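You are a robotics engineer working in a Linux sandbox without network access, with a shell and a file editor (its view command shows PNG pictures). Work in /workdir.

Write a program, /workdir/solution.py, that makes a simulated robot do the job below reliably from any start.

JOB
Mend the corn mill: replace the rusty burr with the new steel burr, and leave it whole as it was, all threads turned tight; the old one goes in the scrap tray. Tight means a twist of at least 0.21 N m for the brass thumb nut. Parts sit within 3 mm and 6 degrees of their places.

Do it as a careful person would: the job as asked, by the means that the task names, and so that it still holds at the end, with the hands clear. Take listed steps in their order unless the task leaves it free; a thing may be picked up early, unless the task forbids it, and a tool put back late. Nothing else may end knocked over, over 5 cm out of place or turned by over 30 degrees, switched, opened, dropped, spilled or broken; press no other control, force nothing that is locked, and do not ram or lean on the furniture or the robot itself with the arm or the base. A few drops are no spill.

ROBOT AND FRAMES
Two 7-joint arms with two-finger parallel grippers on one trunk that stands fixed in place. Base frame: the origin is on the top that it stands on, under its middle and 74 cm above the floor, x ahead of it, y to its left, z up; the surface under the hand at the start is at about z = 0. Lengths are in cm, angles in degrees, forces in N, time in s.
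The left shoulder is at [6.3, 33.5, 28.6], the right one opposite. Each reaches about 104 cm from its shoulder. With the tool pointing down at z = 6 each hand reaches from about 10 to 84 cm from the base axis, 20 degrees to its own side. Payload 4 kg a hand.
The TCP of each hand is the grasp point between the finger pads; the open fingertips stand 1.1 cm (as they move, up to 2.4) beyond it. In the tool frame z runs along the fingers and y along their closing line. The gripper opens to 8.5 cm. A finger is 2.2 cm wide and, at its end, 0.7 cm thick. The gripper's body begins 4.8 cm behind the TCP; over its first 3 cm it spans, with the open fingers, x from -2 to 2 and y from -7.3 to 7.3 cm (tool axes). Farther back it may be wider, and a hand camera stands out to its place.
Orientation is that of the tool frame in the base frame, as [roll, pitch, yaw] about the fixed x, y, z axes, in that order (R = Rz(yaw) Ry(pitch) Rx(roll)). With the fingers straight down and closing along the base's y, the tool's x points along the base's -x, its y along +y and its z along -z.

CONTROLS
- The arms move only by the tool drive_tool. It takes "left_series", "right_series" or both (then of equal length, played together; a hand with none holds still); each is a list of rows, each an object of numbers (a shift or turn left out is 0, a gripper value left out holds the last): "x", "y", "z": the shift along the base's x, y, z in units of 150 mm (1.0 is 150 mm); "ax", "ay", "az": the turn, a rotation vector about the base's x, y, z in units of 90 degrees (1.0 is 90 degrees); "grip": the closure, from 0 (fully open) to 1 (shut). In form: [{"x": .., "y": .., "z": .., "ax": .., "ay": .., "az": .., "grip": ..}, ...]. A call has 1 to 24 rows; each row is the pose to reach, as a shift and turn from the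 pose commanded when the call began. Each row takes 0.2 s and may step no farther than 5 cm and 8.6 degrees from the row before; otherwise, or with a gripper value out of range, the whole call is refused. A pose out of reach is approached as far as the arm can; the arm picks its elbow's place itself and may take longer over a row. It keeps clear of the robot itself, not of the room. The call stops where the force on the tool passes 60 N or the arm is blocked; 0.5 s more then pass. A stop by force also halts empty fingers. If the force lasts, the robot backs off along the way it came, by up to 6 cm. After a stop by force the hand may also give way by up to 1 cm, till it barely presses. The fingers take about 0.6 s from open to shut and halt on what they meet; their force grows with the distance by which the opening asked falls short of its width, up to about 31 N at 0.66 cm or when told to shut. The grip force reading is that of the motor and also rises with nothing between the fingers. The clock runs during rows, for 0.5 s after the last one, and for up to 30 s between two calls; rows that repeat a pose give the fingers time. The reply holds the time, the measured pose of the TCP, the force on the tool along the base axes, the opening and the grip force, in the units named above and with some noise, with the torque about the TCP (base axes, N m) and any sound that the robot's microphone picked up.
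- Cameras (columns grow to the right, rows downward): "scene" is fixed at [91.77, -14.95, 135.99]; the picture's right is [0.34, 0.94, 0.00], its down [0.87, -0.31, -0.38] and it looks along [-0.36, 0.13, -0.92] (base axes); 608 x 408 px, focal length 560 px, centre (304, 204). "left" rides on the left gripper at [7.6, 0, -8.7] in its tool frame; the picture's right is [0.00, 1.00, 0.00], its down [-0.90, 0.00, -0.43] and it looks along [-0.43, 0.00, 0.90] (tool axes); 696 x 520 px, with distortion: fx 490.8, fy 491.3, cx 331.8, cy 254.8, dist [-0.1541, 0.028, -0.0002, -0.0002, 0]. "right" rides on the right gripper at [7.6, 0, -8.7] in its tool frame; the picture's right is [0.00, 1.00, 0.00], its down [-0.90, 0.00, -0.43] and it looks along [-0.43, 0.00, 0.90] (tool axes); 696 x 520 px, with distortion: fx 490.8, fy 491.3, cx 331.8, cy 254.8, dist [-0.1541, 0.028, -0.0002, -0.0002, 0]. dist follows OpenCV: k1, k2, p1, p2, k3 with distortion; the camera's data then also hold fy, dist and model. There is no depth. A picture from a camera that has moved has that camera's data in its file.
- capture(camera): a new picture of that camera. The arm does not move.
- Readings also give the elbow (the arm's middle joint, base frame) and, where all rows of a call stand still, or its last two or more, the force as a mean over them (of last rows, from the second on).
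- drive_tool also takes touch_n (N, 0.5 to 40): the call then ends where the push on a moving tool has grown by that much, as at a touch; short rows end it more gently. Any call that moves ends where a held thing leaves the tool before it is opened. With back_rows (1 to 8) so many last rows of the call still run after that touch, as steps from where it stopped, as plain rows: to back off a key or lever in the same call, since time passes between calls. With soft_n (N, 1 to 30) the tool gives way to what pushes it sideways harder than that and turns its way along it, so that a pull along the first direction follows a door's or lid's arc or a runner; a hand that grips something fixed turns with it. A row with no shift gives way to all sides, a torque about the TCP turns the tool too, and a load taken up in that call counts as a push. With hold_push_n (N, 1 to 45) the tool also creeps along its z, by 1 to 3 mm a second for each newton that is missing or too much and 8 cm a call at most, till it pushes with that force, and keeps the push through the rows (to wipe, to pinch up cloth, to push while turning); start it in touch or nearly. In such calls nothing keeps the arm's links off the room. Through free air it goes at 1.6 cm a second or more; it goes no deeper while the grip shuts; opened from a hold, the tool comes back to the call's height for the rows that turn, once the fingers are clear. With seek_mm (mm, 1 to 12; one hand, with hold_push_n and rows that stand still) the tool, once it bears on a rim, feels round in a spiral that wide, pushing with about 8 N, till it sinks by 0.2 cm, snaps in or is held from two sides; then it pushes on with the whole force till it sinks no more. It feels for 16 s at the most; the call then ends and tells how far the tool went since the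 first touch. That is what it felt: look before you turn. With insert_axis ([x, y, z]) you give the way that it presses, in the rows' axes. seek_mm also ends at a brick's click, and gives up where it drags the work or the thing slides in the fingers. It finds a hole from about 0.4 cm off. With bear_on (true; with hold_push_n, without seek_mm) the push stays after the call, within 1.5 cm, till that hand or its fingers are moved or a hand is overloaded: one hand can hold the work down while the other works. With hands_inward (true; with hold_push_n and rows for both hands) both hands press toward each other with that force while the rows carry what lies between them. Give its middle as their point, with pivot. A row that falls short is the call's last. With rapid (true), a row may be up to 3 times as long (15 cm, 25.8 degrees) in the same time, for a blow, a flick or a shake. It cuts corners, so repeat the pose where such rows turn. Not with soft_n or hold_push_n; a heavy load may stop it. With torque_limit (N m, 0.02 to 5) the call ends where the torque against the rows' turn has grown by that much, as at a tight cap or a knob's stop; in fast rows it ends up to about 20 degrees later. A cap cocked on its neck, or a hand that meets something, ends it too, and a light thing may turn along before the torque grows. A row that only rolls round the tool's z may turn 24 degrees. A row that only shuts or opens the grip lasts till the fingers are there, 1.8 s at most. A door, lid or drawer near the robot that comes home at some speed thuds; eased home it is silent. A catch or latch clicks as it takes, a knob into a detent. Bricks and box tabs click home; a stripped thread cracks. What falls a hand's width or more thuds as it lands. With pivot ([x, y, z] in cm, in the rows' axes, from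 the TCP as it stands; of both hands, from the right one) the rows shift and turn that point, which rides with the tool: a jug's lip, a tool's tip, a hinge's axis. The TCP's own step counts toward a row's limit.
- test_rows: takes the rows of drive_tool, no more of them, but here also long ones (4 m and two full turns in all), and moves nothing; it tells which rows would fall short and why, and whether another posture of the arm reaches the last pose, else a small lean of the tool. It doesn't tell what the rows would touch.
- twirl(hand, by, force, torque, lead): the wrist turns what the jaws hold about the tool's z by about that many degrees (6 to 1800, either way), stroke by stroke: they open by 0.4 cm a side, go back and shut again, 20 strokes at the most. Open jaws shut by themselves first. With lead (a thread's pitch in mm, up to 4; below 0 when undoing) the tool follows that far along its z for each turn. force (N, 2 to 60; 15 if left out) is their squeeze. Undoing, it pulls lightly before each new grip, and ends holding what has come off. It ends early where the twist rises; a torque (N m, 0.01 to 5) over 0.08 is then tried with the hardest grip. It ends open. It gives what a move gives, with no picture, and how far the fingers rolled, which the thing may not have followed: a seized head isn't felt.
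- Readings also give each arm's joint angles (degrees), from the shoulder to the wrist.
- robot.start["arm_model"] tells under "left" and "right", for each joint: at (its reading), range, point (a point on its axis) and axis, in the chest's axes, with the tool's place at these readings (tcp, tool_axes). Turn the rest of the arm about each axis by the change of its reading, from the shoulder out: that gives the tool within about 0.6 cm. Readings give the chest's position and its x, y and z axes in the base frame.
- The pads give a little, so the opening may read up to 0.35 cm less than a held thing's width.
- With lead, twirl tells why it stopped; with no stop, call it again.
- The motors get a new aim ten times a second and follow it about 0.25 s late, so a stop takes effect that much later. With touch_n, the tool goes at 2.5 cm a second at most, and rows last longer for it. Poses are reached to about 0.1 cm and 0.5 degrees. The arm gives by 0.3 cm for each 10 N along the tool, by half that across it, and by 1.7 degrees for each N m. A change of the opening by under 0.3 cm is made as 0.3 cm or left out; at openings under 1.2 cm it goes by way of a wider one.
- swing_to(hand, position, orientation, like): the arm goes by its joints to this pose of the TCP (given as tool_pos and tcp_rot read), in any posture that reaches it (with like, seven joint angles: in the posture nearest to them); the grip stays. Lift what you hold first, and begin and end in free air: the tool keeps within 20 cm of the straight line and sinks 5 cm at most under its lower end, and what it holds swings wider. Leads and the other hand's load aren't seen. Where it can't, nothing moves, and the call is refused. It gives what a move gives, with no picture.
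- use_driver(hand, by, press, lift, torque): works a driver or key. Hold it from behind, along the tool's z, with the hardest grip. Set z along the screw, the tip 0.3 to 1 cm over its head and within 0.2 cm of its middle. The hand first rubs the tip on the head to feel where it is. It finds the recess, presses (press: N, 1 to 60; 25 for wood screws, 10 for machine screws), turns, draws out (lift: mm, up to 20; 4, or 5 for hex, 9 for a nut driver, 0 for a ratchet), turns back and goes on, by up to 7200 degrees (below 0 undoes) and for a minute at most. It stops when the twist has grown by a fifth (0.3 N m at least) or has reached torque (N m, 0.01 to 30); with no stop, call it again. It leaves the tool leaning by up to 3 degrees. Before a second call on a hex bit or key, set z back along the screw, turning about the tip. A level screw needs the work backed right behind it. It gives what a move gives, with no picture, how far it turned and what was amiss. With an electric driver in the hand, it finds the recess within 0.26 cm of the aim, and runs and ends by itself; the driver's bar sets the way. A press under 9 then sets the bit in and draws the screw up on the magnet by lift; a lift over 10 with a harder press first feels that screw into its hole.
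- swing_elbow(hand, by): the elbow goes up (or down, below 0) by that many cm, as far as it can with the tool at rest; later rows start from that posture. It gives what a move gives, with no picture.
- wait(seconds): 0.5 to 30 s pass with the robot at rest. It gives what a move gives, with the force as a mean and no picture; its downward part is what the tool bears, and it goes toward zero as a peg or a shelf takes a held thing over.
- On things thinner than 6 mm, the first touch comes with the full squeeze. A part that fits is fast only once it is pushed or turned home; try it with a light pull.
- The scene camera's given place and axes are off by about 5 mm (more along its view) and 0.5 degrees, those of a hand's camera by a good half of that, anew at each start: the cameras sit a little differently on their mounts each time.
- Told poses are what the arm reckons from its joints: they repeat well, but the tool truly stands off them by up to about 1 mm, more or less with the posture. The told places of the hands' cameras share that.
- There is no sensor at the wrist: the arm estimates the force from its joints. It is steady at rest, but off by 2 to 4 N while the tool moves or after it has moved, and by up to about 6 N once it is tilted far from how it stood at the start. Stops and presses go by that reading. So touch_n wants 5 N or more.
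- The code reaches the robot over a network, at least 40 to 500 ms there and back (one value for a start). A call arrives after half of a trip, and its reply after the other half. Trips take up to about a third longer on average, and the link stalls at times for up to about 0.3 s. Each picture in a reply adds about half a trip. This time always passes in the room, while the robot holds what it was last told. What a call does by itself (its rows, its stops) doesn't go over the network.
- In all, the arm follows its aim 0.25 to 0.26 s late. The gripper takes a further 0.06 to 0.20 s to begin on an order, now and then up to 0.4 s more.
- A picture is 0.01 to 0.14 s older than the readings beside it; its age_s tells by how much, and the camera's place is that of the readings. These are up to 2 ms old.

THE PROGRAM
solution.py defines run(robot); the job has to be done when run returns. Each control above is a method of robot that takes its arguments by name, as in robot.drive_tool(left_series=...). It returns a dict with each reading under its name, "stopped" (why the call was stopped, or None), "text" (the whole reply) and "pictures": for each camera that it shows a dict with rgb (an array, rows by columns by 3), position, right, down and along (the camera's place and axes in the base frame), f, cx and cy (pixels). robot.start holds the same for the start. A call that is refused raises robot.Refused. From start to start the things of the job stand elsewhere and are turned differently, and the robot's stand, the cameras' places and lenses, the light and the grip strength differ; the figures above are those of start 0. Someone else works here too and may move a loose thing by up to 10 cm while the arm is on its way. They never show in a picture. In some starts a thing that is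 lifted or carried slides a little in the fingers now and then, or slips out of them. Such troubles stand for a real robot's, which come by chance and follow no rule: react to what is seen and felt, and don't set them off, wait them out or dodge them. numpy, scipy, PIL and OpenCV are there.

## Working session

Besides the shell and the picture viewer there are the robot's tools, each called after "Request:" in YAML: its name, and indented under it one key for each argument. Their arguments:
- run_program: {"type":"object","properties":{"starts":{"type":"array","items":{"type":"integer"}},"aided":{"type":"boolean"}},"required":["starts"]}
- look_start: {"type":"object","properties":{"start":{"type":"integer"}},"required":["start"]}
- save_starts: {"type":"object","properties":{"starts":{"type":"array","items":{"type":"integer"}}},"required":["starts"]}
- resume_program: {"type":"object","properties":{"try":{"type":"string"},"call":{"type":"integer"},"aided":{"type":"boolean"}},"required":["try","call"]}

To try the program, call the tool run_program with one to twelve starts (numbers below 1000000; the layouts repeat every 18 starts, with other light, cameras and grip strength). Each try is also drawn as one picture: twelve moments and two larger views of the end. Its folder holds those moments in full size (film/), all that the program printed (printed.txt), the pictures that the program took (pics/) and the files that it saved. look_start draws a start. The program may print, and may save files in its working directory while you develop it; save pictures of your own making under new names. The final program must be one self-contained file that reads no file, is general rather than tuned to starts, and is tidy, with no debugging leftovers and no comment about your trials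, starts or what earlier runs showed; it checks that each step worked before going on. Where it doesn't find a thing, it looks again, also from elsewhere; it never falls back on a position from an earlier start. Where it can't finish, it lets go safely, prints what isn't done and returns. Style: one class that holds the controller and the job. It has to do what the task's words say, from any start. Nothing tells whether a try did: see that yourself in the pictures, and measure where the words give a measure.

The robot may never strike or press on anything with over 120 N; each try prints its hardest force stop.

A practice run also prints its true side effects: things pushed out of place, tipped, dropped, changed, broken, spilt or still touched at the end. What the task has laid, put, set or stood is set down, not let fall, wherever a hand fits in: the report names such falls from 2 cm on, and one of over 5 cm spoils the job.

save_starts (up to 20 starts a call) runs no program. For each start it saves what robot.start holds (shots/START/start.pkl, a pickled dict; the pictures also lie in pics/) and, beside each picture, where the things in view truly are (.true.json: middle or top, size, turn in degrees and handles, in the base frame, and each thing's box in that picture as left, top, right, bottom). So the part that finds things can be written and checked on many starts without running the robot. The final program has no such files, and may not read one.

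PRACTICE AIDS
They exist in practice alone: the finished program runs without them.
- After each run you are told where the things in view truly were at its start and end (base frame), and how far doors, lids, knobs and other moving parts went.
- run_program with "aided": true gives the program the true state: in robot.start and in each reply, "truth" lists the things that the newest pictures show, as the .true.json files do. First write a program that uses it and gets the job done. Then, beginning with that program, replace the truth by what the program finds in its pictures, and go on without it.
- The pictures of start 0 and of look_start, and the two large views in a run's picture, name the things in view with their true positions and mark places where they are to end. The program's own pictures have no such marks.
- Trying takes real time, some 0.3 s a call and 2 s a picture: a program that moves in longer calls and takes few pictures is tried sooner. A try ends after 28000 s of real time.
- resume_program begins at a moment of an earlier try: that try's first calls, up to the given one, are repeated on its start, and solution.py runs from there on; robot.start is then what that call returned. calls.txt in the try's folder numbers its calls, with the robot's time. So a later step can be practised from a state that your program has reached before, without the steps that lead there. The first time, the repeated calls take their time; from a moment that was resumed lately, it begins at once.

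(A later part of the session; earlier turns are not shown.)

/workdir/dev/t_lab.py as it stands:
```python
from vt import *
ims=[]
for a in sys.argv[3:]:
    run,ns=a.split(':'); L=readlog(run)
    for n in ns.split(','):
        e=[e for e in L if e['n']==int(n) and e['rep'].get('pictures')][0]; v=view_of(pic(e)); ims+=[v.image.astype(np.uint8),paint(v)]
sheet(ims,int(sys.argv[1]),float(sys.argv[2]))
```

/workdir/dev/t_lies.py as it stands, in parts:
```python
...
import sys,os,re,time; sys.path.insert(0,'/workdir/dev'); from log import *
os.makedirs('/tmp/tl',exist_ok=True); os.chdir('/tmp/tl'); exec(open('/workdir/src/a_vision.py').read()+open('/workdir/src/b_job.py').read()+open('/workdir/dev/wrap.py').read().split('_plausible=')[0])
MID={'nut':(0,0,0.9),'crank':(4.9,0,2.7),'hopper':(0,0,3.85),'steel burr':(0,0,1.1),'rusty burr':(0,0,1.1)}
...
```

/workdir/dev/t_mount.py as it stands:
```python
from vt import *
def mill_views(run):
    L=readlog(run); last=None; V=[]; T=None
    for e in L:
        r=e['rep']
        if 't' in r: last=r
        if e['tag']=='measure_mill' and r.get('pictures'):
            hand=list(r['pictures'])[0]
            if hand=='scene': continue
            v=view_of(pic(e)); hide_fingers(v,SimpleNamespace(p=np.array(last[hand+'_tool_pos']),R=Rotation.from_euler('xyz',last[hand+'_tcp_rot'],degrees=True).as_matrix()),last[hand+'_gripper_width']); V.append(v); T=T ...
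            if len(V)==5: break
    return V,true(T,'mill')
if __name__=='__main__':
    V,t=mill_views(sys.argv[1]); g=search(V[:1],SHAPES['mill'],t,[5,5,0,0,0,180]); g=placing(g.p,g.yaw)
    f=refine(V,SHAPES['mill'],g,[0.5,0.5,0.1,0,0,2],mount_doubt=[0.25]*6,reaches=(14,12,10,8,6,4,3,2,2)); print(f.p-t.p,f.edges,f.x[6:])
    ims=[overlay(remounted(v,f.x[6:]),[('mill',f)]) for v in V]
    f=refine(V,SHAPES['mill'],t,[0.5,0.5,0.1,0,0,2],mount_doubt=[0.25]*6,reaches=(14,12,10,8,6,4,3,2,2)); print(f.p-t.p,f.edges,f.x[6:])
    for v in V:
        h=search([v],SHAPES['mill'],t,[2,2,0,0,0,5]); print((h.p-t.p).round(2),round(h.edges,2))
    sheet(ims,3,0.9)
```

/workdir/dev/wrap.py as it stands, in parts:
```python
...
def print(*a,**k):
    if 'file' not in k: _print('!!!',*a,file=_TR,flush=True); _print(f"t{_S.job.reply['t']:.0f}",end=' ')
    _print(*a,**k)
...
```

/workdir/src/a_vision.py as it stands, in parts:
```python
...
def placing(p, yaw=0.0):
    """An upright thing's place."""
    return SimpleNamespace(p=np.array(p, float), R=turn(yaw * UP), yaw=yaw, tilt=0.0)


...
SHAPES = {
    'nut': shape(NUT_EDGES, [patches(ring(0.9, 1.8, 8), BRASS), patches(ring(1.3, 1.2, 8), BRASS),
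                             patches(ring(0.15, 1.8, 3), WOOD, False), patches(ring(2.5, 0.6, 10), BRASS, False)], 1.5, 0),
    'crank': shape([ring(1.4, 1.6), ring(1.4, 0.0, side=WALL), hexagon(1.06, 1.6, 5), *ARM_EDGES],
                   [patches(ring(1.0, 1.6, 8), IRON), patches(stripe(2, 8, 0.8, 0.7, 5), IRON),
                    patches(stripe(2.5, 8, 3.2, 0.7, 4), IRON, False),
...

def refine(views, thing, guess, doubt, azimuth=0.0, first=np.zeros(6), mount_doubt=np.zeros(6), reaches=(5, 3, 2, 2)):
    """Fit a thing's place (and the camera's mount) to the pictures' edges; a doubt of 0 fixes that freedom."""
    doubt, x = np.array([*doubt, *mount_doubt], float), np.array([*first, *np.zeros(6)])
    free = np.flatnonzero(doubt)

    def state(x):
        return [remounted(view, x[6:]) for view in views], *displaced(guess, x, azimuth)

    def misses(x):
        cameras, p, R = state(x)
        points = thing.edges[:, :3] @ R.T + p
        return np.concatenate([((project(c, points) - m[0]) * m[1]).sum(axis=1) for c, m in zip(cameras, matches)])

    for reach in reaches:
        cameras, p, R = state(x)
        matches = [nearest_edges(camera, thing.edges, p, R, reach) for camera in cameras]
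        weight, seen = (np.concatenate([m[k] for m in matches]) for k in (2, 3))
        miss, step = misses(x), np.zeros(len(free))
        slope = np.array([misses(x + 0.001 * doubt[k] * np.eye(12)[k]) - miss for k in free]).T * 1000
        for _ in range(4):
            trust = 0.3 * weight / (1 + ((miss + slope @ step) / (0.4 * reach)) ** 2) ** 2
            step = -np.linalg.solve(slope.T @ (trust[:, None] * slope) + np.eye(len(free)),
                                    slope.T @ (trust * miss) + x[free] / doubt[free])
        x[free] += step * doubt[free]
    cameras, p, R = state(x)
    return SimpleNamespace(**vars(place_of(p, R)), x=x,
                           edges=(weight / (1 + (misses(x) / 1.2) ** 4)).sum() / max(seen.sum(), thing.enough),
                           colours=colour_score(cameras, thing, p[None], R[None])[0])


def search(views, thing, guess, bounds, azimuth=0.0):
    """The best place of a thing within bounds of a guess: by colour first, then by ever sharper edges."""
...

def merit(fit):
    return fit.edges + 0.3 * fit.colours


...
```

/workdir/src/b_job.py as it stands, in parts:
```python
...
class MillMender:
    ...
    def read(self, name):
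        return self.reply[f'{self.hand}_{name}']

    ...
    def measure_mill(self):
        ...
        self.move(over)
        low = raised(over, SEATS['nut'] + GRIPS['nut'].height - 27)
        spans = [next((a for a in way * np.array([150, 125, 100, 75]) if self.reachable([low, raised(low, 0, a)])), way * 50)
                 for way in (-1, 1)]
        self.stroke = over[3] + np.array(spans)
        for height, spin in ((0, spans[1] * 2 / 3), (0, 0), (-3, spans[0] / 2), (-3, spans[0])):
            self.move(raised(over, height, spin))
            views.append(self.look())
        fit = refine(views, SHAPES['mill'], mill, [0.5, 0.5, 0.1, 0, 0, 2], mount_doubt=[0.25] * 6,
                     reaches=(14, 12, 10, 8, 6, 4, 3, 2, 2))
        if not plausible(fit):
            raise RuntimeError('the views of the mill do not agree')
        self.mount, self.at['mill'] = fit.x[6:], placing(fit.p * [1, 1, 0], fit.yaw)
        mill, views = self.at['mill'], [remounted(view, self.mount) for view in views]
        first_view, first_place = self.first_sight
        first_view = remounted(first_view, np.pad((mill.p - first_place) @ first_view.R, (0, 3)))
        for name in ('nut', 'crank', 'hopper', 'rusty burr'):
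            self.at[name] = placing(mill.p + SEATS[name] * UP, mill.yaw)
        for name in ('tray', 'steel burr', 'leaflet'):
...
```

View /workdir/view/a.png

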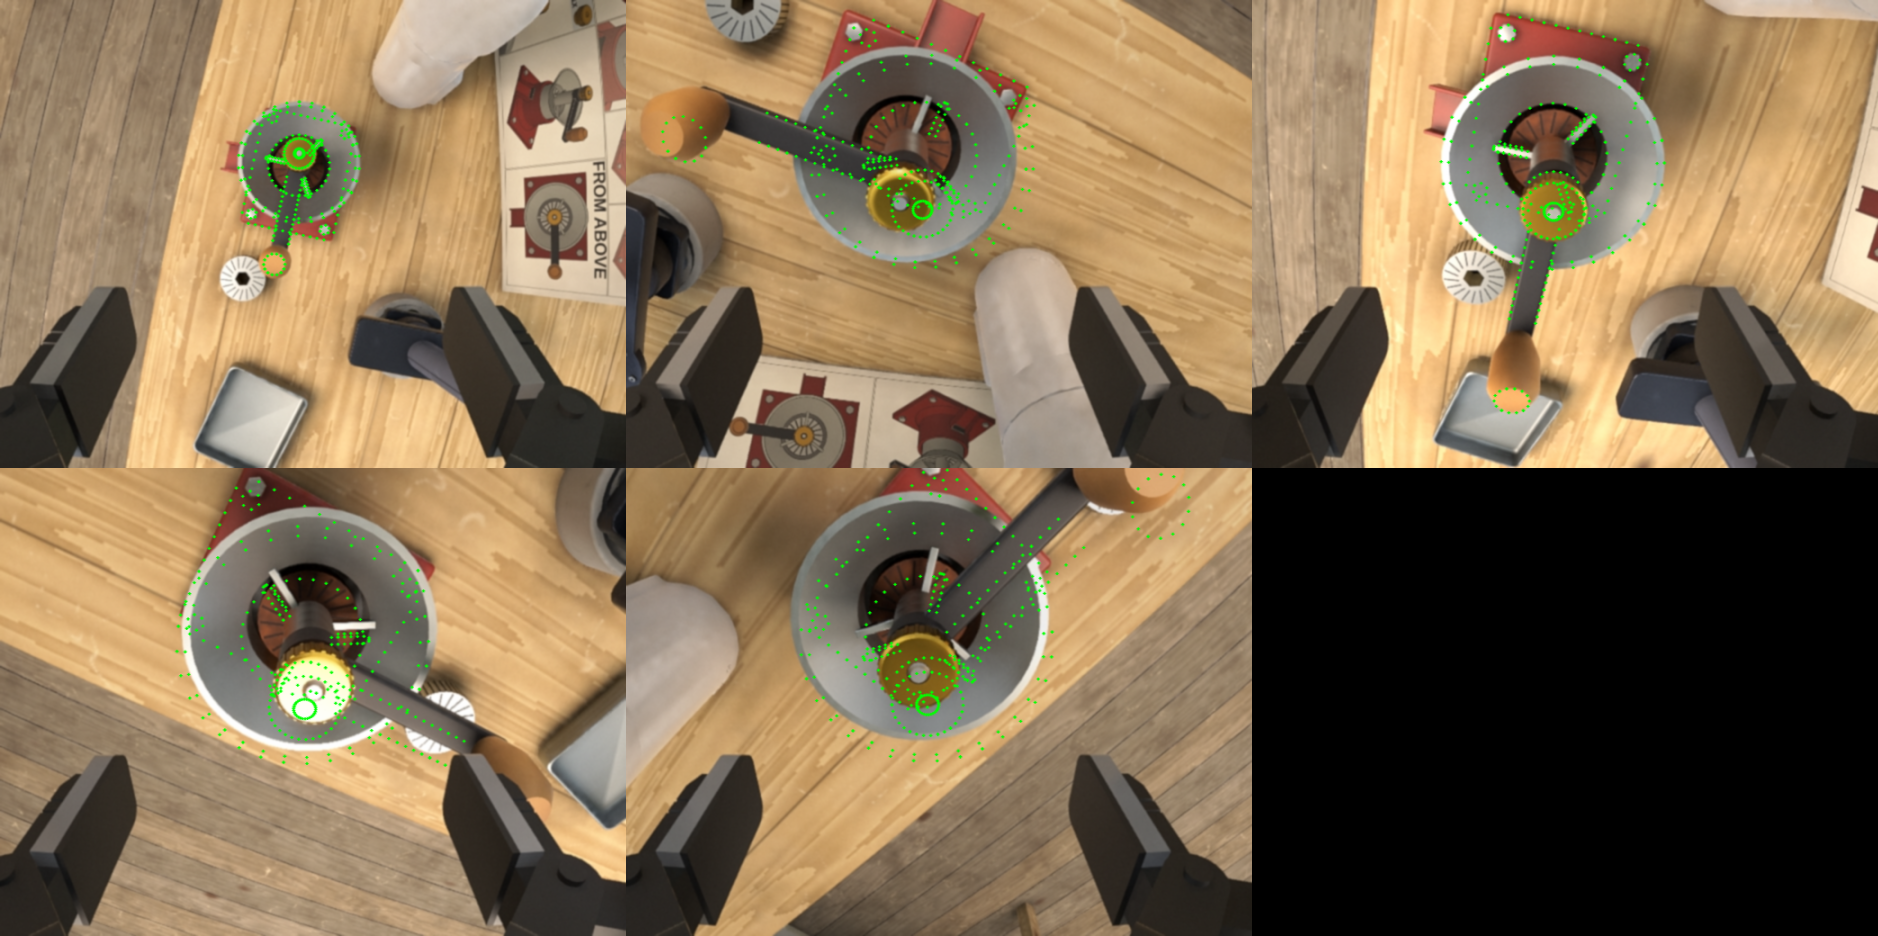

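```bash
cd /workdir && python - <<'EOF'
p='src/a_vision.py'; s=open(p).read()
def rep(a,b,n=1):
    global s
    assert s.count(a)==n,(a,s.count(a))
    s=s.replace(a,b)
rep("doubt, x = np.array([*doubt, *mount_doubt], float), np.array([*first, *np.zeros(6)])",
    "doubt, x = np.array([*doubt, *mount_doubt], float), np.pad(np.array(first, float), (0, 12 - len(first)))")
rep("def refine(views, thing, guess, doubt, azimuth=0.0, first=np.zeros(6), mount_doubt=np.zeros(6), reaches=(5, 3, 2, 2)):",
    "def refine(views, thing, guess, doubt, azimuth=0.0, first=(), mount_doubt=(0,) * 6, reaches=(5, 3, 2, 2)):")
rep('''def merit(fit):''','''def survey(views, thing, guess):
    """Fit a standing thing and the camera's mount to views from several sides, beginning with each view's own fit."""
    places = np.concatenate([search([view], thing, guess, [2.5, 2.5, 0, 0, 0, 5]).p[:2] for view in views])
    slopes = np.vstack([np.hstack([np.eye(2), -view.R[:2, :2]]) for view in views])
    x, y, *shift = np.linalg.lstsq(slopes, places, rcond=None)[0]
    return refine(views, thing, placing((x, y, 0), guess.yaw), [0.5, 0.5, 0.1, 0, 0, 2], first=[0] * 6 + shift,
                  mount_doubt=[0.25] * 6, reaches=(12, 10, 8, 6, 4, 3, 2, 2))


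def merit(fit):''')
open(p,'w').write(s)
p='src/b_job.py'; s=open(p).read()
rep('''        fit = refine(views, SHAPES['mill'], mill, [0.5, 0.5, 0.1, 0, 0, 2], mount_doubt=[0.25] * 6,
                     reaches=(14, 12, 10, 8, 6, 4, 3, 2, 2))
''','''        fit = survey(views, SHAPES['mill'], mill)
''')
open(p,'w').write(s)
EOF
cat > dev/t_survey.py <<'EOF'
from t_mount import *
import os
runs=sorted(r for r in os.listdir('/workdir/runs') if r[:3] in sys.argv[2].split(','))[int(sys.argv[1])::2]
for run in runs:
    try: V,t=mill_views(run)
    except Exception as e: print(run,'skip',e); continue
    if len(V)<5: continue
    g=search(V[:1],SHAPES['mill'],t,[5,5,0,0,0,180]); g=placing(g.p,g.yaw)
    f=survey(V,SHAPES['mill'],g)
    h=refine(V,SHAPES['mill'],t,[0.5,0.5,0.1,0,0,2],mount_doubt=[0.25]*6,reaches=(14,12,10,8,6,4,3,2,2))
    print(run,'err %.2f %.2f %.2f yaw %.1f e%.2f c%.2f | from truth e%.2f dmount %.2f | mount'%(*(f.p-t.p),f.yaw-t.yaw,f.edges,f.colours,h.edges,abs(f.x[6:9]-h.x[6:9]).max()),f.x[6:].round(2),flush=True)
EOF
cd dev; (OMP_NUM_THREADS=1 python t_survey.py 0 010,011,012,013,018 > /tmp/sc0.txt & OMP_NUM_THREADS=1 python t_survey.py 1 010,011,012,013,018 > /tmp/sc1.txt; wait); sort /tmp/sc0.txt /tmp/sc1.txt | cut -c1-85
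```

```text
010_start0 err 0.05 -0.02 0.03 yaw -0.1 e0.56 c0.70 | from truth e0.56 dmount 0.00 | 
010_start1 err -0.06 -0.07 -0.05 yaw -0.2 e0.58 c0.70 | from truth e0.58 dmount 0.00 
010_start10 err 0.09 0.03 0.03 yaw 0.2 e0.55 c0.69 | from truth e0.55 dmount 0.00 | m
010_start12 err -0.01 0.03 -0.05 yaw 0.0 e0.62 c0.72 | from truth e0.62 dmount 0.00 |
010_start13 err 0.06 -0.08 -0.07 yaw 0.0 e0.59 c0.70 | from truth e0.59 dmount 0.00 |
010_start16 err 0.16 -0.10 0.00 yaw -0.2 e0.56 c0.72 | from truth e0.56 dmount 0.00 |
010_start2 err -0.03 -0.11 -0.02 yaw 0.1 e0.61 c0.72 | from truth e0.61 dmount 0.00 |
010_start3 err 0.05 -0.02 -0.01 yaw 0.0 e0.61 c0.69 | from truth e0.61 dmount 0.00 | 
010_start4 err 0.06 -0.10 0.02 yaw -0.1 e0.61 c0.71 | from truth e0.61 dmount 0.00 | 
010_start6 err -0.01 -0.06 -0.01 yaw -0.0 e0.60 c0.71 | from truth e0.60 dmount 0.00 
010_start7 err 0.02 -0.04 0.02 yaw -0.1 e0.62 c0.71 | from truth e0.62 dmount 0.00 | 
010_start9 err -0.04 0.01 -0.06 yaw 0.0 e0.60 c0.74 | from truth e0.60 dmount 0.00 | 
011_start18 err 0.03 -0.06 -0.02 yaw -0.1 e0.62 c0.72 | from truth e0.62 dmount 0.00 
011_start19 err -0.10 -0.03 -0.02 yaw 0.0 e0.58 c0.71 | from truth e0.58 dmount 0.00 
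011_start20 err 0.07 -0.08 0.01 yaw -0.0 e0.58 c0.71 | from truth e0.58 dmount 0.00 |
011_start21 err 0.05 -0.06 0.02 yaw -0.1 e0.58 c0.68 | from truth e0.58 dmount 0.00 |
011_start22 err -0.02 -0.01 -0.02 yaw -0.2 e0.61 c0.71 | from truth e0.61 dmount 0.00
011_start23 err -0.02 -0.10 -0.08 yaw 0.0 e0.62 c0.70 | from truth e0.62 dmount 0.00 
011_start26 err 0.02 0.03 0.04 yaw -0.2 e0.53 c0.72 | from truth e0.53 dmount 0.00 | 
011_start28 err -0.09 -0.06 -0.04 yaw 0.0 e0.61 c0.73 | from truth e0.61 dmount 0.00 
011_start29 err -0.03 -0.02 -0.08 yaw -0.1 e0.60 c0.71 | from truth e0.60 dmount 0.00
011_start31 err -0.04 -0.08 -0.01 yaw 0.2 e0.59 c0.71 | from truth e0.59 dmount 0.00 
011_start33 err 0.01 -0.04 0.04 yaw -0.2 e0.60 c0.72 | from truth e0.60 dmount 0.00 |
011_start34 err 0.01 0.05 -0.08 yaw -0.1 e0.62 c0.71 | from truth e0.62 dmount 0.00 |
012_start36 err 0.12 -0.09 0.03 yaw -0.1 e0.61 c0.71 | from truth e0.62 dmount 0.00 |
012_start37 err 0.03 -0.04 -0.03 yaw 0.0 e0.63 c0.70 | from truth e0.63 dmount 0.00 |
012_start38 err 0.00 0.01 -0.06 yaw -0.1 e0.59 c0.72 | from truth e0.59 dmount 0.00 |
012_start39 err 0.04 -0.08 -0.01 yaw -0.0 e0.61 c0.71 | from truth e0.61 dmount 0.00 
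012_start40 err -0.01 -0.01 -0.06 yaw -0.1 e0.58 c0.70 | from truth e0.59 dmount 0.00
012_start41 err -0.01 -0.03 0.02 yaw -0.0 e0.61 c0.71 | from truth e0.61 dmount 0.00 
012_start42 err -0.02 -0.07 -0.03 yaw 0.1 e0.56 c0.70 | from truth e0.56 dmount 0.00 
012_start43 err -0.00 -0.03 0.01 yaw -0.1 e0.59 c0.72 | from truth e0.59 dmount 0.00 
012_start44 err -0.10 -0.03 -0.07 yaw 0.1 e0.59 c0.74 | from truth e0.59 dmount 0.00 
012_start45 err -0.05 -0.03 -0.02 yaw -0.0 e0.65 c0.69 | from truth e0.65 dmount 0.00
012_start46 err 0.13 -0.07 -0.10 yaw 0.1 e0.59 c0.73 | from truth e0.59 dmount 0.00 |
012_start47 err -0.01 0.02 -0.02 yaw -0.2 e0.60 c0.71 | from truth e0.60 dmount 0.00 
013_start48 err -0.03 -0.01 -0.04 yaw 0.1 e0.63 c0.74 | from truth e0.63 dmount 0.00 
013_start49 err -0.08 0.09 -0.02 yaw 0.1 e0.58 c0.72 | from truth e0.58 dmount 0.00 |
013_start50 err -0.01 -0.05 -0.00 yaw -0.2 e0.60 c0.72 | from truth e0.60 dmount 0.00
013_start51 err 0.06 -0.02 -0.00 yaw 0.2 e0.58 c0.69 | from truth e0.58 dmount 0.00 |
013_start52 err 0.05 0.08 -0.05 yaw -0.1 e0.60 c0.73 | from truth e0.60 dmount 0.00 |
013_start53 err -0.01 0.04 -0.06 yaw 0.1 e0.56 c0.73 | from truth e0.56 dmount 0.00 |
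013_start54 err 0.03 0.06 0.06 yaw -0.2 e0.57 c0.69 | from truth e0.57 dmount 0.00 | 
013_start55 err -0.04 0.00 -0.06 yaw 0.0 e0.60 c0.73 | from truth e0.60 dmount 0.00 |
013_start56 err -0.02 0.07 0.00 yaw 0.0 e0.59 c0.69 | from truth e0.59 dmount 0.00 | 
013_start57 err -0.01 -0.02 0.08 yaw -0.0 e0.61 c0.69 | from truth e0.61 dmount 0.00 
013_start58 err 0.01 0.01 0.01 yaw -0.2 e0.59 c0.74 | from truth e0.59 dmount 0.00 | 
013_start59 err -0.04 0.12 -0.07 yaw 0.1 e0.61 c0.74 | from truth e0.61 dmount 0.00 |
018_start60 err -0.05 0.03 -0.00 yaw 0.0 e0.61 c0.72 | from truth e0.62 dmount 0.00 |
018_start61 err -0.03 -0.05 -0.01 yaw -0.1 e0.60 c0.72 | from truth e0.60 dmount 0.00
018_start62 err 0.05 0.01 0.05 yaw -0.1 e0.60 c0.72 | from truth e0.60 dmount 0.00 | 
018_start63 err -0.01 -0.07 0.02 yaw 0.0 e0.57 c0.72 | from truth e0.58 dmount 0.00 |
018_start64 err -0.05 0.02 -0.10 yaw 0.3 e0.55 c0.74 | from truth e0.55 dmount 0.00 |
018_start65 err 0.04 0.03 -0.05 yaw -0.2 e0.60 c0.73 | from truth e0.60 dmount 0.00 |
018_start66 err 0.01 -0.11 -0.03 yaw -0.1 e0.58 c0.72 | from truth e0.58 dmount 0.00 
018_start67 err -0.06 0.07 0.00 yaw -0.0 e0.59 c0.70 | from truth e0.59 dmount 0.00 |
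018_start68 err 0.01 -0.04 0.02 yaw 0.2 e0.55 c0.72 | from truth e0.55 dmount 0.00 | 
018_start69 err 0.07 0.01 0.01 yaw 0.1 e0.62 c0.70 | from truth e0.62 dmount 0.00 | m
018_start70 err 0.03 0.19 -0.08 yaw -0.0 e0.59 c0.74 | from truth e0.59 dmount 0.00 |
018_start72 err 0.06 0.01 0.05 yaw -0.1 e0.58 c0.67 | from truth e0.58 dmount 0.00 | 
```

```bash
cd /workdir && for s in 60 61 68 69 72; do echo == $s; grep -A400 'DROP' runs/018_start$s/trace.txt | grep -E 'PIC|fit|!!!' | cut -c1-150 | head -12; done
```

```text
== 60
!!! Trouble: dropped nut
57 PIC lay_aside.set_right.where.look_down_on:nut
      fit nut [52.95 -26.97 15.60] yaw -149.9 tilt 0.0 e0.67 c0.00 NO ERR -6.77 -0.58 1.30 yaw 0.0 true tilt 175
      fit nut [53.72 -26.81 9.65] yaw 0.0 tilt 0.0 e0.38 c0.00 NO ERR -5.98 -0.41 -4.65 yaw 0.0 true tilt 175
      fit nut [53.90 -26.81 8.40] yaw 0.0 tilt 0.0 e0.37 c0.00 NO ERR -5.80 -0.41 -5.90 yaw 0.0 true tilt 175
      fit nut [63.91 -23.80 1.50] yaw -91.3 tilt 90.0 e0.46 c1.00 ERR 4.19 1.70 -13.70 yaw 0.0 true tilt 175
59 PIC lay_aside.set_right.where.glimpse.look_down_on:nut
      fit nut [59.03 -31.07 2.50] yaw 180.0 tilt 180.0 e0.09 c0.29 NO ERR -0.67 -4.67 -13.60 yaw 0.0 true tilt 175
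61 PIC lay_aside.set_right.where.look_down_on:nut
      fit nut [52.95 -26.97 15.60] yaw -149.9 tilt 0.0 e0.31 c0.00 NO ERR -6.76 -0.57 1.30 yaw 0.0 true tilt 175
      fit nut [51.02 -27.58 9.65] yaw 0.0 tilt 0.0 e0.22 c0.00 NO ERR -8.68 -1.18 -4.65 yaw 0.0 true tilt 175
      fit nut [51.12 -27.11 8.40] yaw 0.0 tilt 0.0 e0.23 c0.00 NO ERR -8.58 -0.71 -5.90 yaw 0.0 true tilt 175
== 61
!!! Trouble: dropped nut
56 PIC lay_aside.set_right.where.look_down_on:nut
      fit nut [42.97 -27.05 15.60] yaw -60.0 tilt 0.0 e0.40 c0.00 NO ERR -1.63 1.95 6.30 yaw 0.0 true tilt 136
      fit nut [44.45 -29.22 9.65] yaw 0.0 tilt 0.0 e0.29 c1.00 NO ERR -0.15 -0.22 0.35 yaw 0.0 true tilt 136
58 PIC lay_aside.set_right.where.spy_on_parts.glimpse.look_down_on:nut
      fit nut [44.61 -29.15 11.45] yaw 180.0 tilt 180.0 e0.27 c1.00 NO ERR 0.01 -0.15 0.35 yaw 0.0 true tilt 136
      fit nut [44.66 -29.10 10.20] yaw 180.0 tilt 180.0 e0.26 c1.00 NO ERR 0.06 -0.10 -0.90 yaw 0.0 true tilt 136
60 PIC lay_aside.set_right.where.spy_on_parts.glimpse.look_down_on:nut
      fit nut [44.58 -29.78 10.20] yaw 180.0 tilt 180.0 e0.24 c0.86 NO ERR -0.02 -0.78 -0.90 yaw 0.0 true tilt 136
      fit nut [36.94 -31.90 0.70] yaw 0.0 tilt 0.0 e0.31 c0.00 NO ERR -7.66 -2.90 -8.60 yaw 0.0 true tilt 136
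62 PIC lay_aside.set_right.where.look_down_on:nut
      fit nut [42.97 -27.05 15.60] yaw -60.0 tilt 0.0 e0.23 c0.00 NO ERR -1.63 1.94 6.30 yaw 0.0 true tilt 136
== 68
!!! Trouble: dropped nut
56 PIC lay_aside.set_right.where.look_down_on:nut
      fit nut [43.01 -27.04 15.60] yaw -29.9 tilt 0.0 e0.42 c0.00 NO ERR -1.99 0.86 6.50 yaw 0.0 true tilt 90
      fit nut [45.28 -29.33 11.15] yaw -231.7 tilt 90.0 e0.20 c0.86 NO ERR -0.28 -0.73 1.15 yaw 0.0 true tilt 90
58 PIC lay_aside.set_right.where.spy_on_parts.glimpse.look_down_on:nut
      fit nut [45.34 -29.36 11.15] yaw -238.0 tilt 90.0 e0.31 c0.36 NO ERR -0.14 -0.69 1.15 yaw 0.0 true tilt 90
      fit nut [45.20 -29.26 9.90] yaw -220.8 tilt 90.0 e0.34 c0.71 NO ERR -0.48 -0.77 -0.10 yaw 0.0 true tilt 90
60 PIC lay_aside.set_right.where.spy_on_parts.glimpse.look_down_on:nut
      fit nut [44.71 -29.40 9.90] yaw -258.7 tilt 90.0 e0.14 c0.86 NO ERR -0.47 -0.62 -0.10 yaw 0.0 true tilt 90
      fit nut [48.99 -32.05 0.70] yaw 0.0 tilt 0.0 e0.36 c0.00 NO ERR 3.99 -4.15 -8.40 yaw 0.0 true tilt 90
62 PIC lay_aside.set_right.where.look_down_on:nut
      fit nut [43.01 -27.04 15.60] yaw -29.9 tilt 0.0 e0.26 c0.00 NO ERR -1.98 0.85 6.50 yaw 0.0 true tilt 90
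== 69
!!! Trouble: dropped nut
57 PIC lay_aside.set_right.where.look_down_on:nut
      fit nut [53.07 -26.99 15.60] yaw -149.9 tilt 0.0 e0.57 c0.00 NO ERR 2.77 0.31 5.80 yaw 0.0 true tilt 3
      fit nut [50.31 -27.19 9.65] yaw 0.0 tilt 0.0 e0.88 c1.00 ERR 0.01 0.11 -0.15 yaw 0.0 true tilt 3
59 PIC lay_aside.set_right.where.spy_on_parts.glimpse.look_down_on:nut
      fit nut [50.30 -27.16 9.65] yaw 0.0 tilt 0.0 e0.61 c0.81 ERR -0.00 0.14 -0.15 yaw 0.0 true tilt 3
62 PIC lay_aside.set_right.free_nut.lay_aside.take.reach_for.confirm:crank
      fit crank [53.07 -26.99 14.00] yaw 1.8 tilt 0.0 e0.65 c1.00 ERR 0.15 0.09 -0.05 yaw -0.2 true tilt 4
64 PIC lay_aside.set_right.free_nut.lay_aside.take.reach_for.confirm:crank
      fit crank [53.07 -26.99 14.00] yaw 1.8 tilt 0.0 e0.70 c0.94 ERR 0.15 0.09 -0.05 yaw -0.2 true tilt 4
68 PIC lay_aside.set_right.free_nut.lay_aside.take.gauge:crank
      fit crank [53.05 -26.97 14.11] yaw 2.1 tilt 2.6 e0.61 c1.00 ERR 0.08 0.00 0.15 yaw 0.1 true tilt 3
== 72
!!! Trouble: dropped nut
56 PIC lay_aside.set_right.where.look_down_on:nut
      fit nut [44.21 -2.54 11.15] yaw 12.4 tilt 90.0 e0.25 c0.93 NO ERR 0.08 -0.24 0.25 yaw 0.0 true tilt 48
58 PIC lay_aside.set_right.where.spy_on_parts.glimpse.look_down_on:nut
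      fit nut [45.95 -2.81 11.15] yaw -226.9 tilt 90.0 e0.37 c1.00 NO ERR 0.33 -0.05 0.25 yaw 0.0 true tilt 48
      fit nut [45.45 -1.67 8.40] yaw 0.0 tilt 0.0 e0.23 c0.88 NO ERR 0.45 0.43 -1.60 yaw 0.0 true tilt 48
60 PIC lay_aside.set_right.where.spy_on_parts.glimpse.look_down_on:nut
      fit nut [45.47 -1.97 8.40] yaw 0.0 tilt 0.0 e0.28 c0.81 NO ERR 0.47 0.13 -1.60 yaw 0.0 true tilt 48
      fit nut [41.32 -10.56 0.70] yaw 0.0 tilt 0.0 e0.30 c0.00 NO ERR -3.68 -8.46 -9.30 yaw 0.0 true tilt 48
62 PIC lay_aside.set_right.where.look_down_on:nut
      fit nut [44.84 -2.42 9.65] yaw 0.0 tilt 0.0 e0.30 c0.69 NO ERR -0.16 -0.32 -0.35 yaw 0.0 true tilt 48
      fit nut [44.75 -1.81 8.40] yaw 0.0 tilt 0.0 e0.34 c0.75 NO ERR -0.25 0.29 -1.60 yaw 0.0 true tilt 48
```

```bash
cd /workdir && for s in 63 64 65 69; do echo == $s; grep -A900 'DROP' runs/018_start$s/trace.txt | grep -E 'PIC.*nut|fit nut|!!!' | cut -c1-130 | tail -9; done; cd dev; python t_lab.py 6 0.45 018_start61:56,58,62 018_start68:56,58,62 018_start72:56,58,62 018_start60:57,59,61
```

```text
== 63
      fit nut [32.17 -10.59 4.95] yaw 71.7 tilt 90.0 e0.47 c1.00 ERR -0.14 0.16 0.95 yaw 0.0 true tilt 99
335 PIC run_nut_down.set_right.where.spy_on_parts.glimpse.look_down_on:nut
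      fit nut [32.48 -10.55 4.95] yaw 68.4 tilt 90.0 e0.46 c1.00 ERR 0.21 0.18 0.95 yaw 0.0 true tilt 99
338 PIC run_nut_down.set_right.pinch_as_it_lies.reach_for.confirm:nut
      fit nut [32.18 -10.39 4.95] yaw 69.2 tilt 90.0 e0.37 c0.93 NO ERR -0.10 0.35 0.95 yaw 0.0 true tilt 99
      fit nut [32.43 -10.46 4.95] yaw 60.5 tilt 90.0 e0.22 c0.93 NO ERR 0.27 0.22 0.95 yaw 0.0 true tilt 99
!!! Trouble: the nut is not where it was
!!! RESULT 1 False  353s [([32.6, -9.9, 4.0], 99)]
!!! end
== 64
      fit nut [-7.13 -15.79 4.95] yaw -10.8 tilt 90.0 e0.40 c1.00 ERR -0.04 -0.06 1.25 yaw 0.0 true tilt 91
155 PIC lay_aside.set_right.where.spy_on_parts.glimpse.look_down_on:nut
      fit nut [-7.09 -15.86 4.95] yaw -11.5 tilt 90.0 e0.44 c1.00 ERR -0.01 -0.14 1.25 yaw 0.0 true tilt 91
157 PIC lay_aside.set_right.pinch_as_it_lies.reach_for.confirm:nut
      fit nut [-8.46 -16.70 4.95] yaw -25.8 tilt 90.0 e0.21 c0.56 NO ERR -1.45 -1.19 1.25 yaw 0.0 true tilt 91
      fit nut [-9.96 -16.11 4.95] yaw -21.2 tilt 90.0 e0.13 c1.00 NO ERR -2.92 -0.54 1.25 yaw 0.0 true tilt 91
!!! Trouble: the nut is not where it was
!!! RESULT 0 False  214s [([-6.2, -15.9, 3.7], 91)]
!!! end
== 65
      fit nut [41.35 -10.22 4.95] yaw -169.4 tilt 90.0 e0.44 c1.00 ERR -0.03 0.02 1.05 yaw 0.0 true tilt 102
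220 PIC lay_aside.set_right.where.spy_on_parts.glimpse.look_down_on:nut
      fit nut [41.36 -10.11 4.95] yaw -175.8 tilt 90.0 e0.43 c1.00 ERR -0.03 0.23 1.05 yaw 0.0 true tilt 102
223 PIC lay_aside.set_right.pinch_as_it_lies.reach_for.confirm:nut
      fit nut [41.07 -10.19 4.95] yaw -170.3 tilt 90.0 e0.37 c0.86 NO ERR -0.31 0.06 1.05 yaw 0.0 true tilt 102
      fit nut [40.58 -10.27 4.95] yaw -176.2 tilt 90.0 e0.28 c0.93 NO ERR -0.82 0.07 1.05 yaw 0.0 true tilt 102
!!! Trouble: the nut is not where it was
!!! RESULT 0 False  354s [([40.5, -10.4, 3.9], 102)]
!!! end
== 69
!!! Trouble: the arm finds no way there
!!! Trouble: the arm finds no way there
!!! Trouble: the arm finds no way there
!!! Trouble: the arm finds no way there
!!! Trouble: the arm finds no way there
!!! Trouble: the arm finds no way there
!!! Trouble: the arm finds no way there
!!! RESULT 1 False  138s [([50.0, -27.1, 10.7], 47)]
!!! end
```

View /workdir/view/a.png

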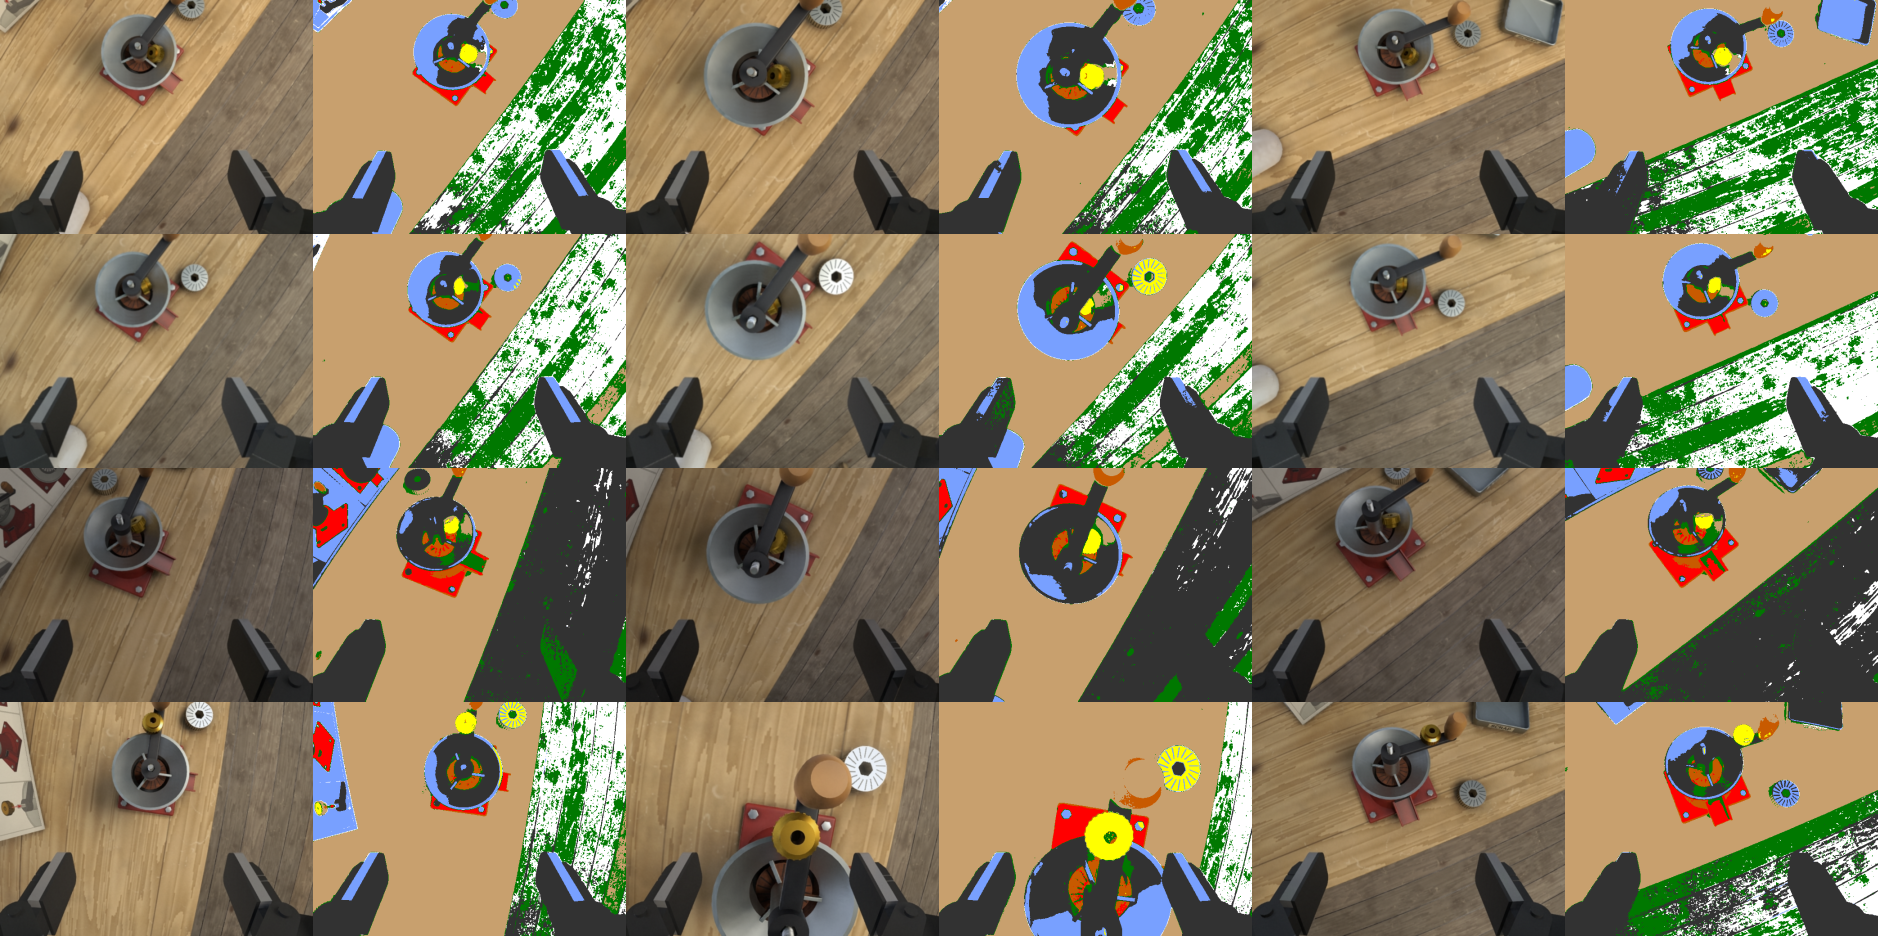

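```bash
cd /workdir && grep -B14 -m1 'no way there' runs/018_start69/trace.txt | cut -c1-210; grep -A8 -m1 'no way there' runs/018_start69/trace.txt | cut -c1-210;  for s in 62 66 70 69; do echo == $s; grep -E 'DROP|pinch_as_it_lies.pinch|RESULT' -B3 runs/018_start$s/trace.txt | grep -E 'DROP|fit|pinch.jaws|RESULT' | cut -c1-150; done
```

```text
      fit nut [48.23 -32.75 2.20] yaw -247.1 tilt 90.0 e0.24 c0.27 NO ERR -2.12 -4.82 -8.50 yaw 0.0 true tilt 47
179 t369 run_nut_down.set_right.where.look_down_on.travel.move:nut  [43.37 -42.08 33.97 | 70 35.1 -0.4] F-1 1 0 Mz0.08 w8.51 J-85 56 -106 93 27 80 53 e53  
180 PIC run_nut_down.set_right.where.look_down_on:nut
      fit nut [53.07 -26.99 15.60] yaw -104.8 tilt 0.0 e0.26 c0.06 NO ERR 3.07 0.10 5.80 yaw 0.0 true tilt 47
      fit nut [50.32 -27.03 9.65] yaw 0.0 tilt 0.0 e0.39 c1.00 ERR 0.32 0.07 -0.15 yaw 0.0 true tilt 47
181 t374 run_nut_down.set_right.where.spy_on_parts.glimpse.look_down_on.travel.move:nut  [45.54 -30.91 27.20 | 38 19.8 -0.4] F-0 -0 1 Mz0.12 w8.51 J-72 28 -89 111 25 52 13 e66  
182 PIC run_nut_down.set_right.where.spy_on_parts.glimpse.look_down_on:nut
      fit nut [50.58 -27.18 11.45] yaw 180.0 tilt 180.0 e0.29 c1.00 NO ERR 0.58 -0.08 -0.15 yaw 0.0 true tilt 47
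      fit nut [50.50 -26.57 8.40] yaw 0.0 tilt 0.0 e0.35 c0.94 NO ERR 0.50 0.53 -1.40 yaw 0.0 true tilt 47
183 t380 run_nut_down.set_right.where.spy_on_parts.glimpse.look_down_on.travel.move:nut  [49.25 -27.56 26.91 | 39 4.8 0.1] F-1 0 1 Mz0.11 w8.51 J-39 33 -71 93 31 73 3 e64  
184 PIC run_nut_down.set_right.where.spy_on_parts.glimpse.look_down_on:nut
      fit nut [49.41 -26.37 9.90] yaw -40.6 tilt 82.0 e0.39 c1.00 ERR 0.08 0.15 -0.67 yaw 0.0 true tilt 47
185 t385 run_nut_down.set_right.pinch_as_it_lies.reach_for.travel.regroup.move:nut  [50.20 -27.44 41.03 | 39 5.1 0.0] F2 2 -1 Mz0.11 w8.51 J-35 29 -73 69 27 96 9 e66  
186 t389 run_nut_down.set_right.pinch_as_it_lies.reach_for.travel.regroup.swing_over:nut swing_to [61.09 -26.93 46.04 | 7 25.1 -0.1] F0 -0 0 Mz0.24 w8.51 J10 15 7 66 -3 74 2 e69  
!!! Trouble: the arm finds no way there
!!! Trouble: the arm finds no way there
187 t390 run_nut_down.set_right.pinch_as_it_lies.reach_for.travel.regroup.swing_over:nut swing_to [61.09 -26.93 46.00 | 7 25.1 -0.1] F0 -0 0 Mz0.24 w8.51 J10 15 7 66 -3 74 2 e69  
!!! Trouble: the arm finds no way there
188 t391 run_nut_down.set_right.pinch_as_it_lies.reach_for.travel.regroup.swing_over:nut swing_to [61.09 -26.93 46.01 | 7 25.1 -0.1] F0 -0 0 Mz0.24 w8.51 J10 15 7 66 -3 74 2 e69  
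!!! Trouble: the arm finds no way there
189 t392 run_nut_down.set_right.pinch_as_it_lies.reach_for.travel.regroup.swing_over:nut swing_to [61.09 -26.93 46.01 | 7 25.1 -0.1] F0 -0 0 Mz0.23 w8.51 J10 15 7 66 -3 74 2 e69  
!!! Trouble: the arm finds no way there
190 t393 run_nut_down.set_right.pinch_as_it_lies.reach_for.travel.regroup.swing_over:nut swing_to [61.09 -26.93 46.01 | 7 25.1 -0.1] F0 -0 0 Mz0.23 w8.51 J10 15 7 66 -3 74 2 e69  
!!! Trouble: the arm finds no way there
== 62
   DROP nut 53.00 -30.27 0.00
      fit nut [40.30 -14.92 3.45] yaw 0.0 tilt 0.0 e0.45 c0.56 ERR -0.10 -0.12 -0.15 yaw 0.0 true tilt 6
104 t210 lay_aside.set_right.pinch_as_it_lies.pinch.jaws:nut  [40.27 -14.88 6.25 | 80 0.1 0.0] F1 -2 4 Mz-0.08 w3.07 J-8 46 -54 115 53 47 3 e58  
      fit nut [65.90 -34.50 0.00] yaw 0.0 tilt 0.0 e0.83 c1.00 ERR 0.00 -0.00 0.00 yaw 0.0 true tilt 0
!!! RESULT 0 True  104s [([65.9, -34.5, 0.9], 0)]
      fit nut [65.90 -34.47 0.10] yaw -0.0 tilt 0.0 e0.79 c1.00 ERR 0.00 0.03 0.10 yaw 0.0 true tilt 0
   DROP nut 52.40 -28.74 0.00
      fit nut [48.92 -38.41 1.80] yaw 180.0 tilt 180.0 e0.74 c1.00
179 t332 run_nut_down.set_right.pinch_as_it_lies.pinch.jaws:nut  [48.37 -39.28 2.55 | 60 45.0 0.0] F2 -2 -1 Mz0.29 w3.07 J-79 79 -68 114 48 30 57 e37 
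      fit nut [68.56 -34.78 1.50] yaw 89.6 tilt 90.0 e0.69 c1.00 ERR -0.03 0.02 -0.10 yaw 0.0 true tilt 90
197 t376 run_nut_down.set_right.pinch_as_it_lies.pinch.jaws:nut  [68.56 -32.71 2.80 | -90 30.0 0.1] F0 0 3 Mz-0.15 w3.04 J19 65 12 58 20 66 -113 e46  
!!! RESULT 1 True  267s [([53.0, -27.0, 17.3], 0)]
== 66
   DROP nut 41.37 -31.48 0.00
      fit nut [40.49 -28.91 9.90] yaw 29.6 tilt 90.0 e0.61 c1.00 ERR -0.02 -0.07 0.00 yaw 0.0 true tilt 90
108 t235 lay_aside.set_right.pinch_as_it_lies.pinch.jaws:nut  [42.47 -27.84 11.00 | -150 44.7 0.0] F2 -2 -3 Mz0.03 w3.0 J22 54 12 78 3 92 -163 e53  
      fit nut [56.08 -36.29 0.00] yaw 0.0 tilt 0.0 e0.79 c1.00 ERR -0.02 -0.09 0.00 yaw 0.0 true tilt 0
!!! RESULT 0 True  125s [([56.1, -36.2, 0.9], 0)]
      fit nut [56.13 -36.26 0.06] yaw 0.0 tilt 0.0 e0.77 c1.00 ERR 0.03 -0.06 0.06 yaw 0.0 true tilt 0
   DROP nut 39.72 -26.54 0.00
      fit nut [33.13 -10.10 3.45] yaw 0.0 tilt 0.0 e0.49 c0.69 ERR -0.07 -0.10 -0.15 yaw 0.0 true tilt 5
223 t430 run_nut_down.set_right.pinch_as_it_lies.pinch.jaws:nut  [33.10 -10.06 6.35 | 20 -0.0 -0.3] F3 -0 3 Mz0.11 w3.05 J37 30 -4 122 5 28 -25 e65  
!!! RESULT 1 True  368s [([43.0, -27.0, 17.3], 0)]
== 70
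   DROP nut 16.65 -9.05 0.00
      fit nut [17.71 -17.86 0.00] yaw 0.0 tilt 0.0 e0.84 c0.88 ERR 0.11 0.14 0.00 yaw 0.0 true tilt 0
68 t171 lay_aside.set_right.pinch_as_it_lies.pinch.jaws:nut  [17.88 -18.16 2.60 | -60 -14.8 -0.1] F2 -0 0 Mz0.09 w3.07 J66 59 -19 70 12 68 -24 e51  
      fit nut [-5.92 -15.72 0.00] yaw 0.0 tilt 0.0 e0.79 c1.00 ERR 0.08 0.18 0.00 yaw 0.0 true tilt 0
!!! RESULT 0 True  64s [([-6.0, -15.9, 0.9], 0)]
      fit nut [-5.90 -15.61 -0.01] yaw -0.0 tilt 0.0 e0.92 c1.00 ERR 0.00 0.19 -0.01 yaw 0.0 true tilt 1
   DROP nut 16.73 -11.65 0.00
      fit nut [18.76 -9.33 9.90] yaw -236.7 tilt 90.0 e0.62 c0.87 ERR 0.07 0.12 0.00 yaw 0.0 true tilt 90
142 t290 run_nut_down.set_right.pinch_as_it_lies.pinch.jaws:nut  [18.27 -8.56 11.29 | -57 -14.9 0.2] F1 1 2 Mz0.07 w2.95 J66 40 -8 90 1 65 -17 e61  
      fit nut [-5.03 -15.69 1.50] yaw -179.2 tilt 90.0 e0.70 c1.00 ERR 0.07 0.09 0.00 yaw 0.0 true tilt 90
158 t328 run_nut_down.set_right.pinch_as_it_lies.pinch.jaws:nut  [-6.66 -15.71 2.89 | 1 15.0 0.0] F1 -0 0 Mz0.06 w3.0 J98 53 -26 88 42 58 -144 e54  
!!! RESULT 1 True  324s [([17.0, -7.0, 17.3], 0)]
== 69
   DROP nut 49.96 -27.52 0.00
      fit nut [37.09 -12.23 3.45] yaw 0.0 tilt 0.0 e0.40 c0.62 ERR -0.11 0.07 -0.15 yaw 0.0 true tilt 3
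108 t236 lay_aside.set_right.pinch_as_it_lies.pinch.jaws:nut  [37.07 -12.17 6.57 | 0 0.2 0.2] F-1 -0 -0 Mz0.0 w3.08 J4 39 -43 118 42 39 -75 e62  
      fit nut [65.65 -17.88 0.00] yaw 0.0 tilt 0.0 e0.78 c1.00 ERR 0.05 0.12 0.00 yaw 0.0 true tilt 0
!!! RESULT 0 True  124s [([65.6, -18.0, 0.9], 0)]
      fit nut [65.64 -17.95 0.13] yaw -0.0 tilt 0.0 e0.89 c1.00 ERR 0.04 0.05 0.13 yaw 0.0 true tilt 0
   DROP nut 49.28 -26.43 0.00
!!! RESULT 1 False  138s [([50.0, -27.1, 10.7], 47)]
```

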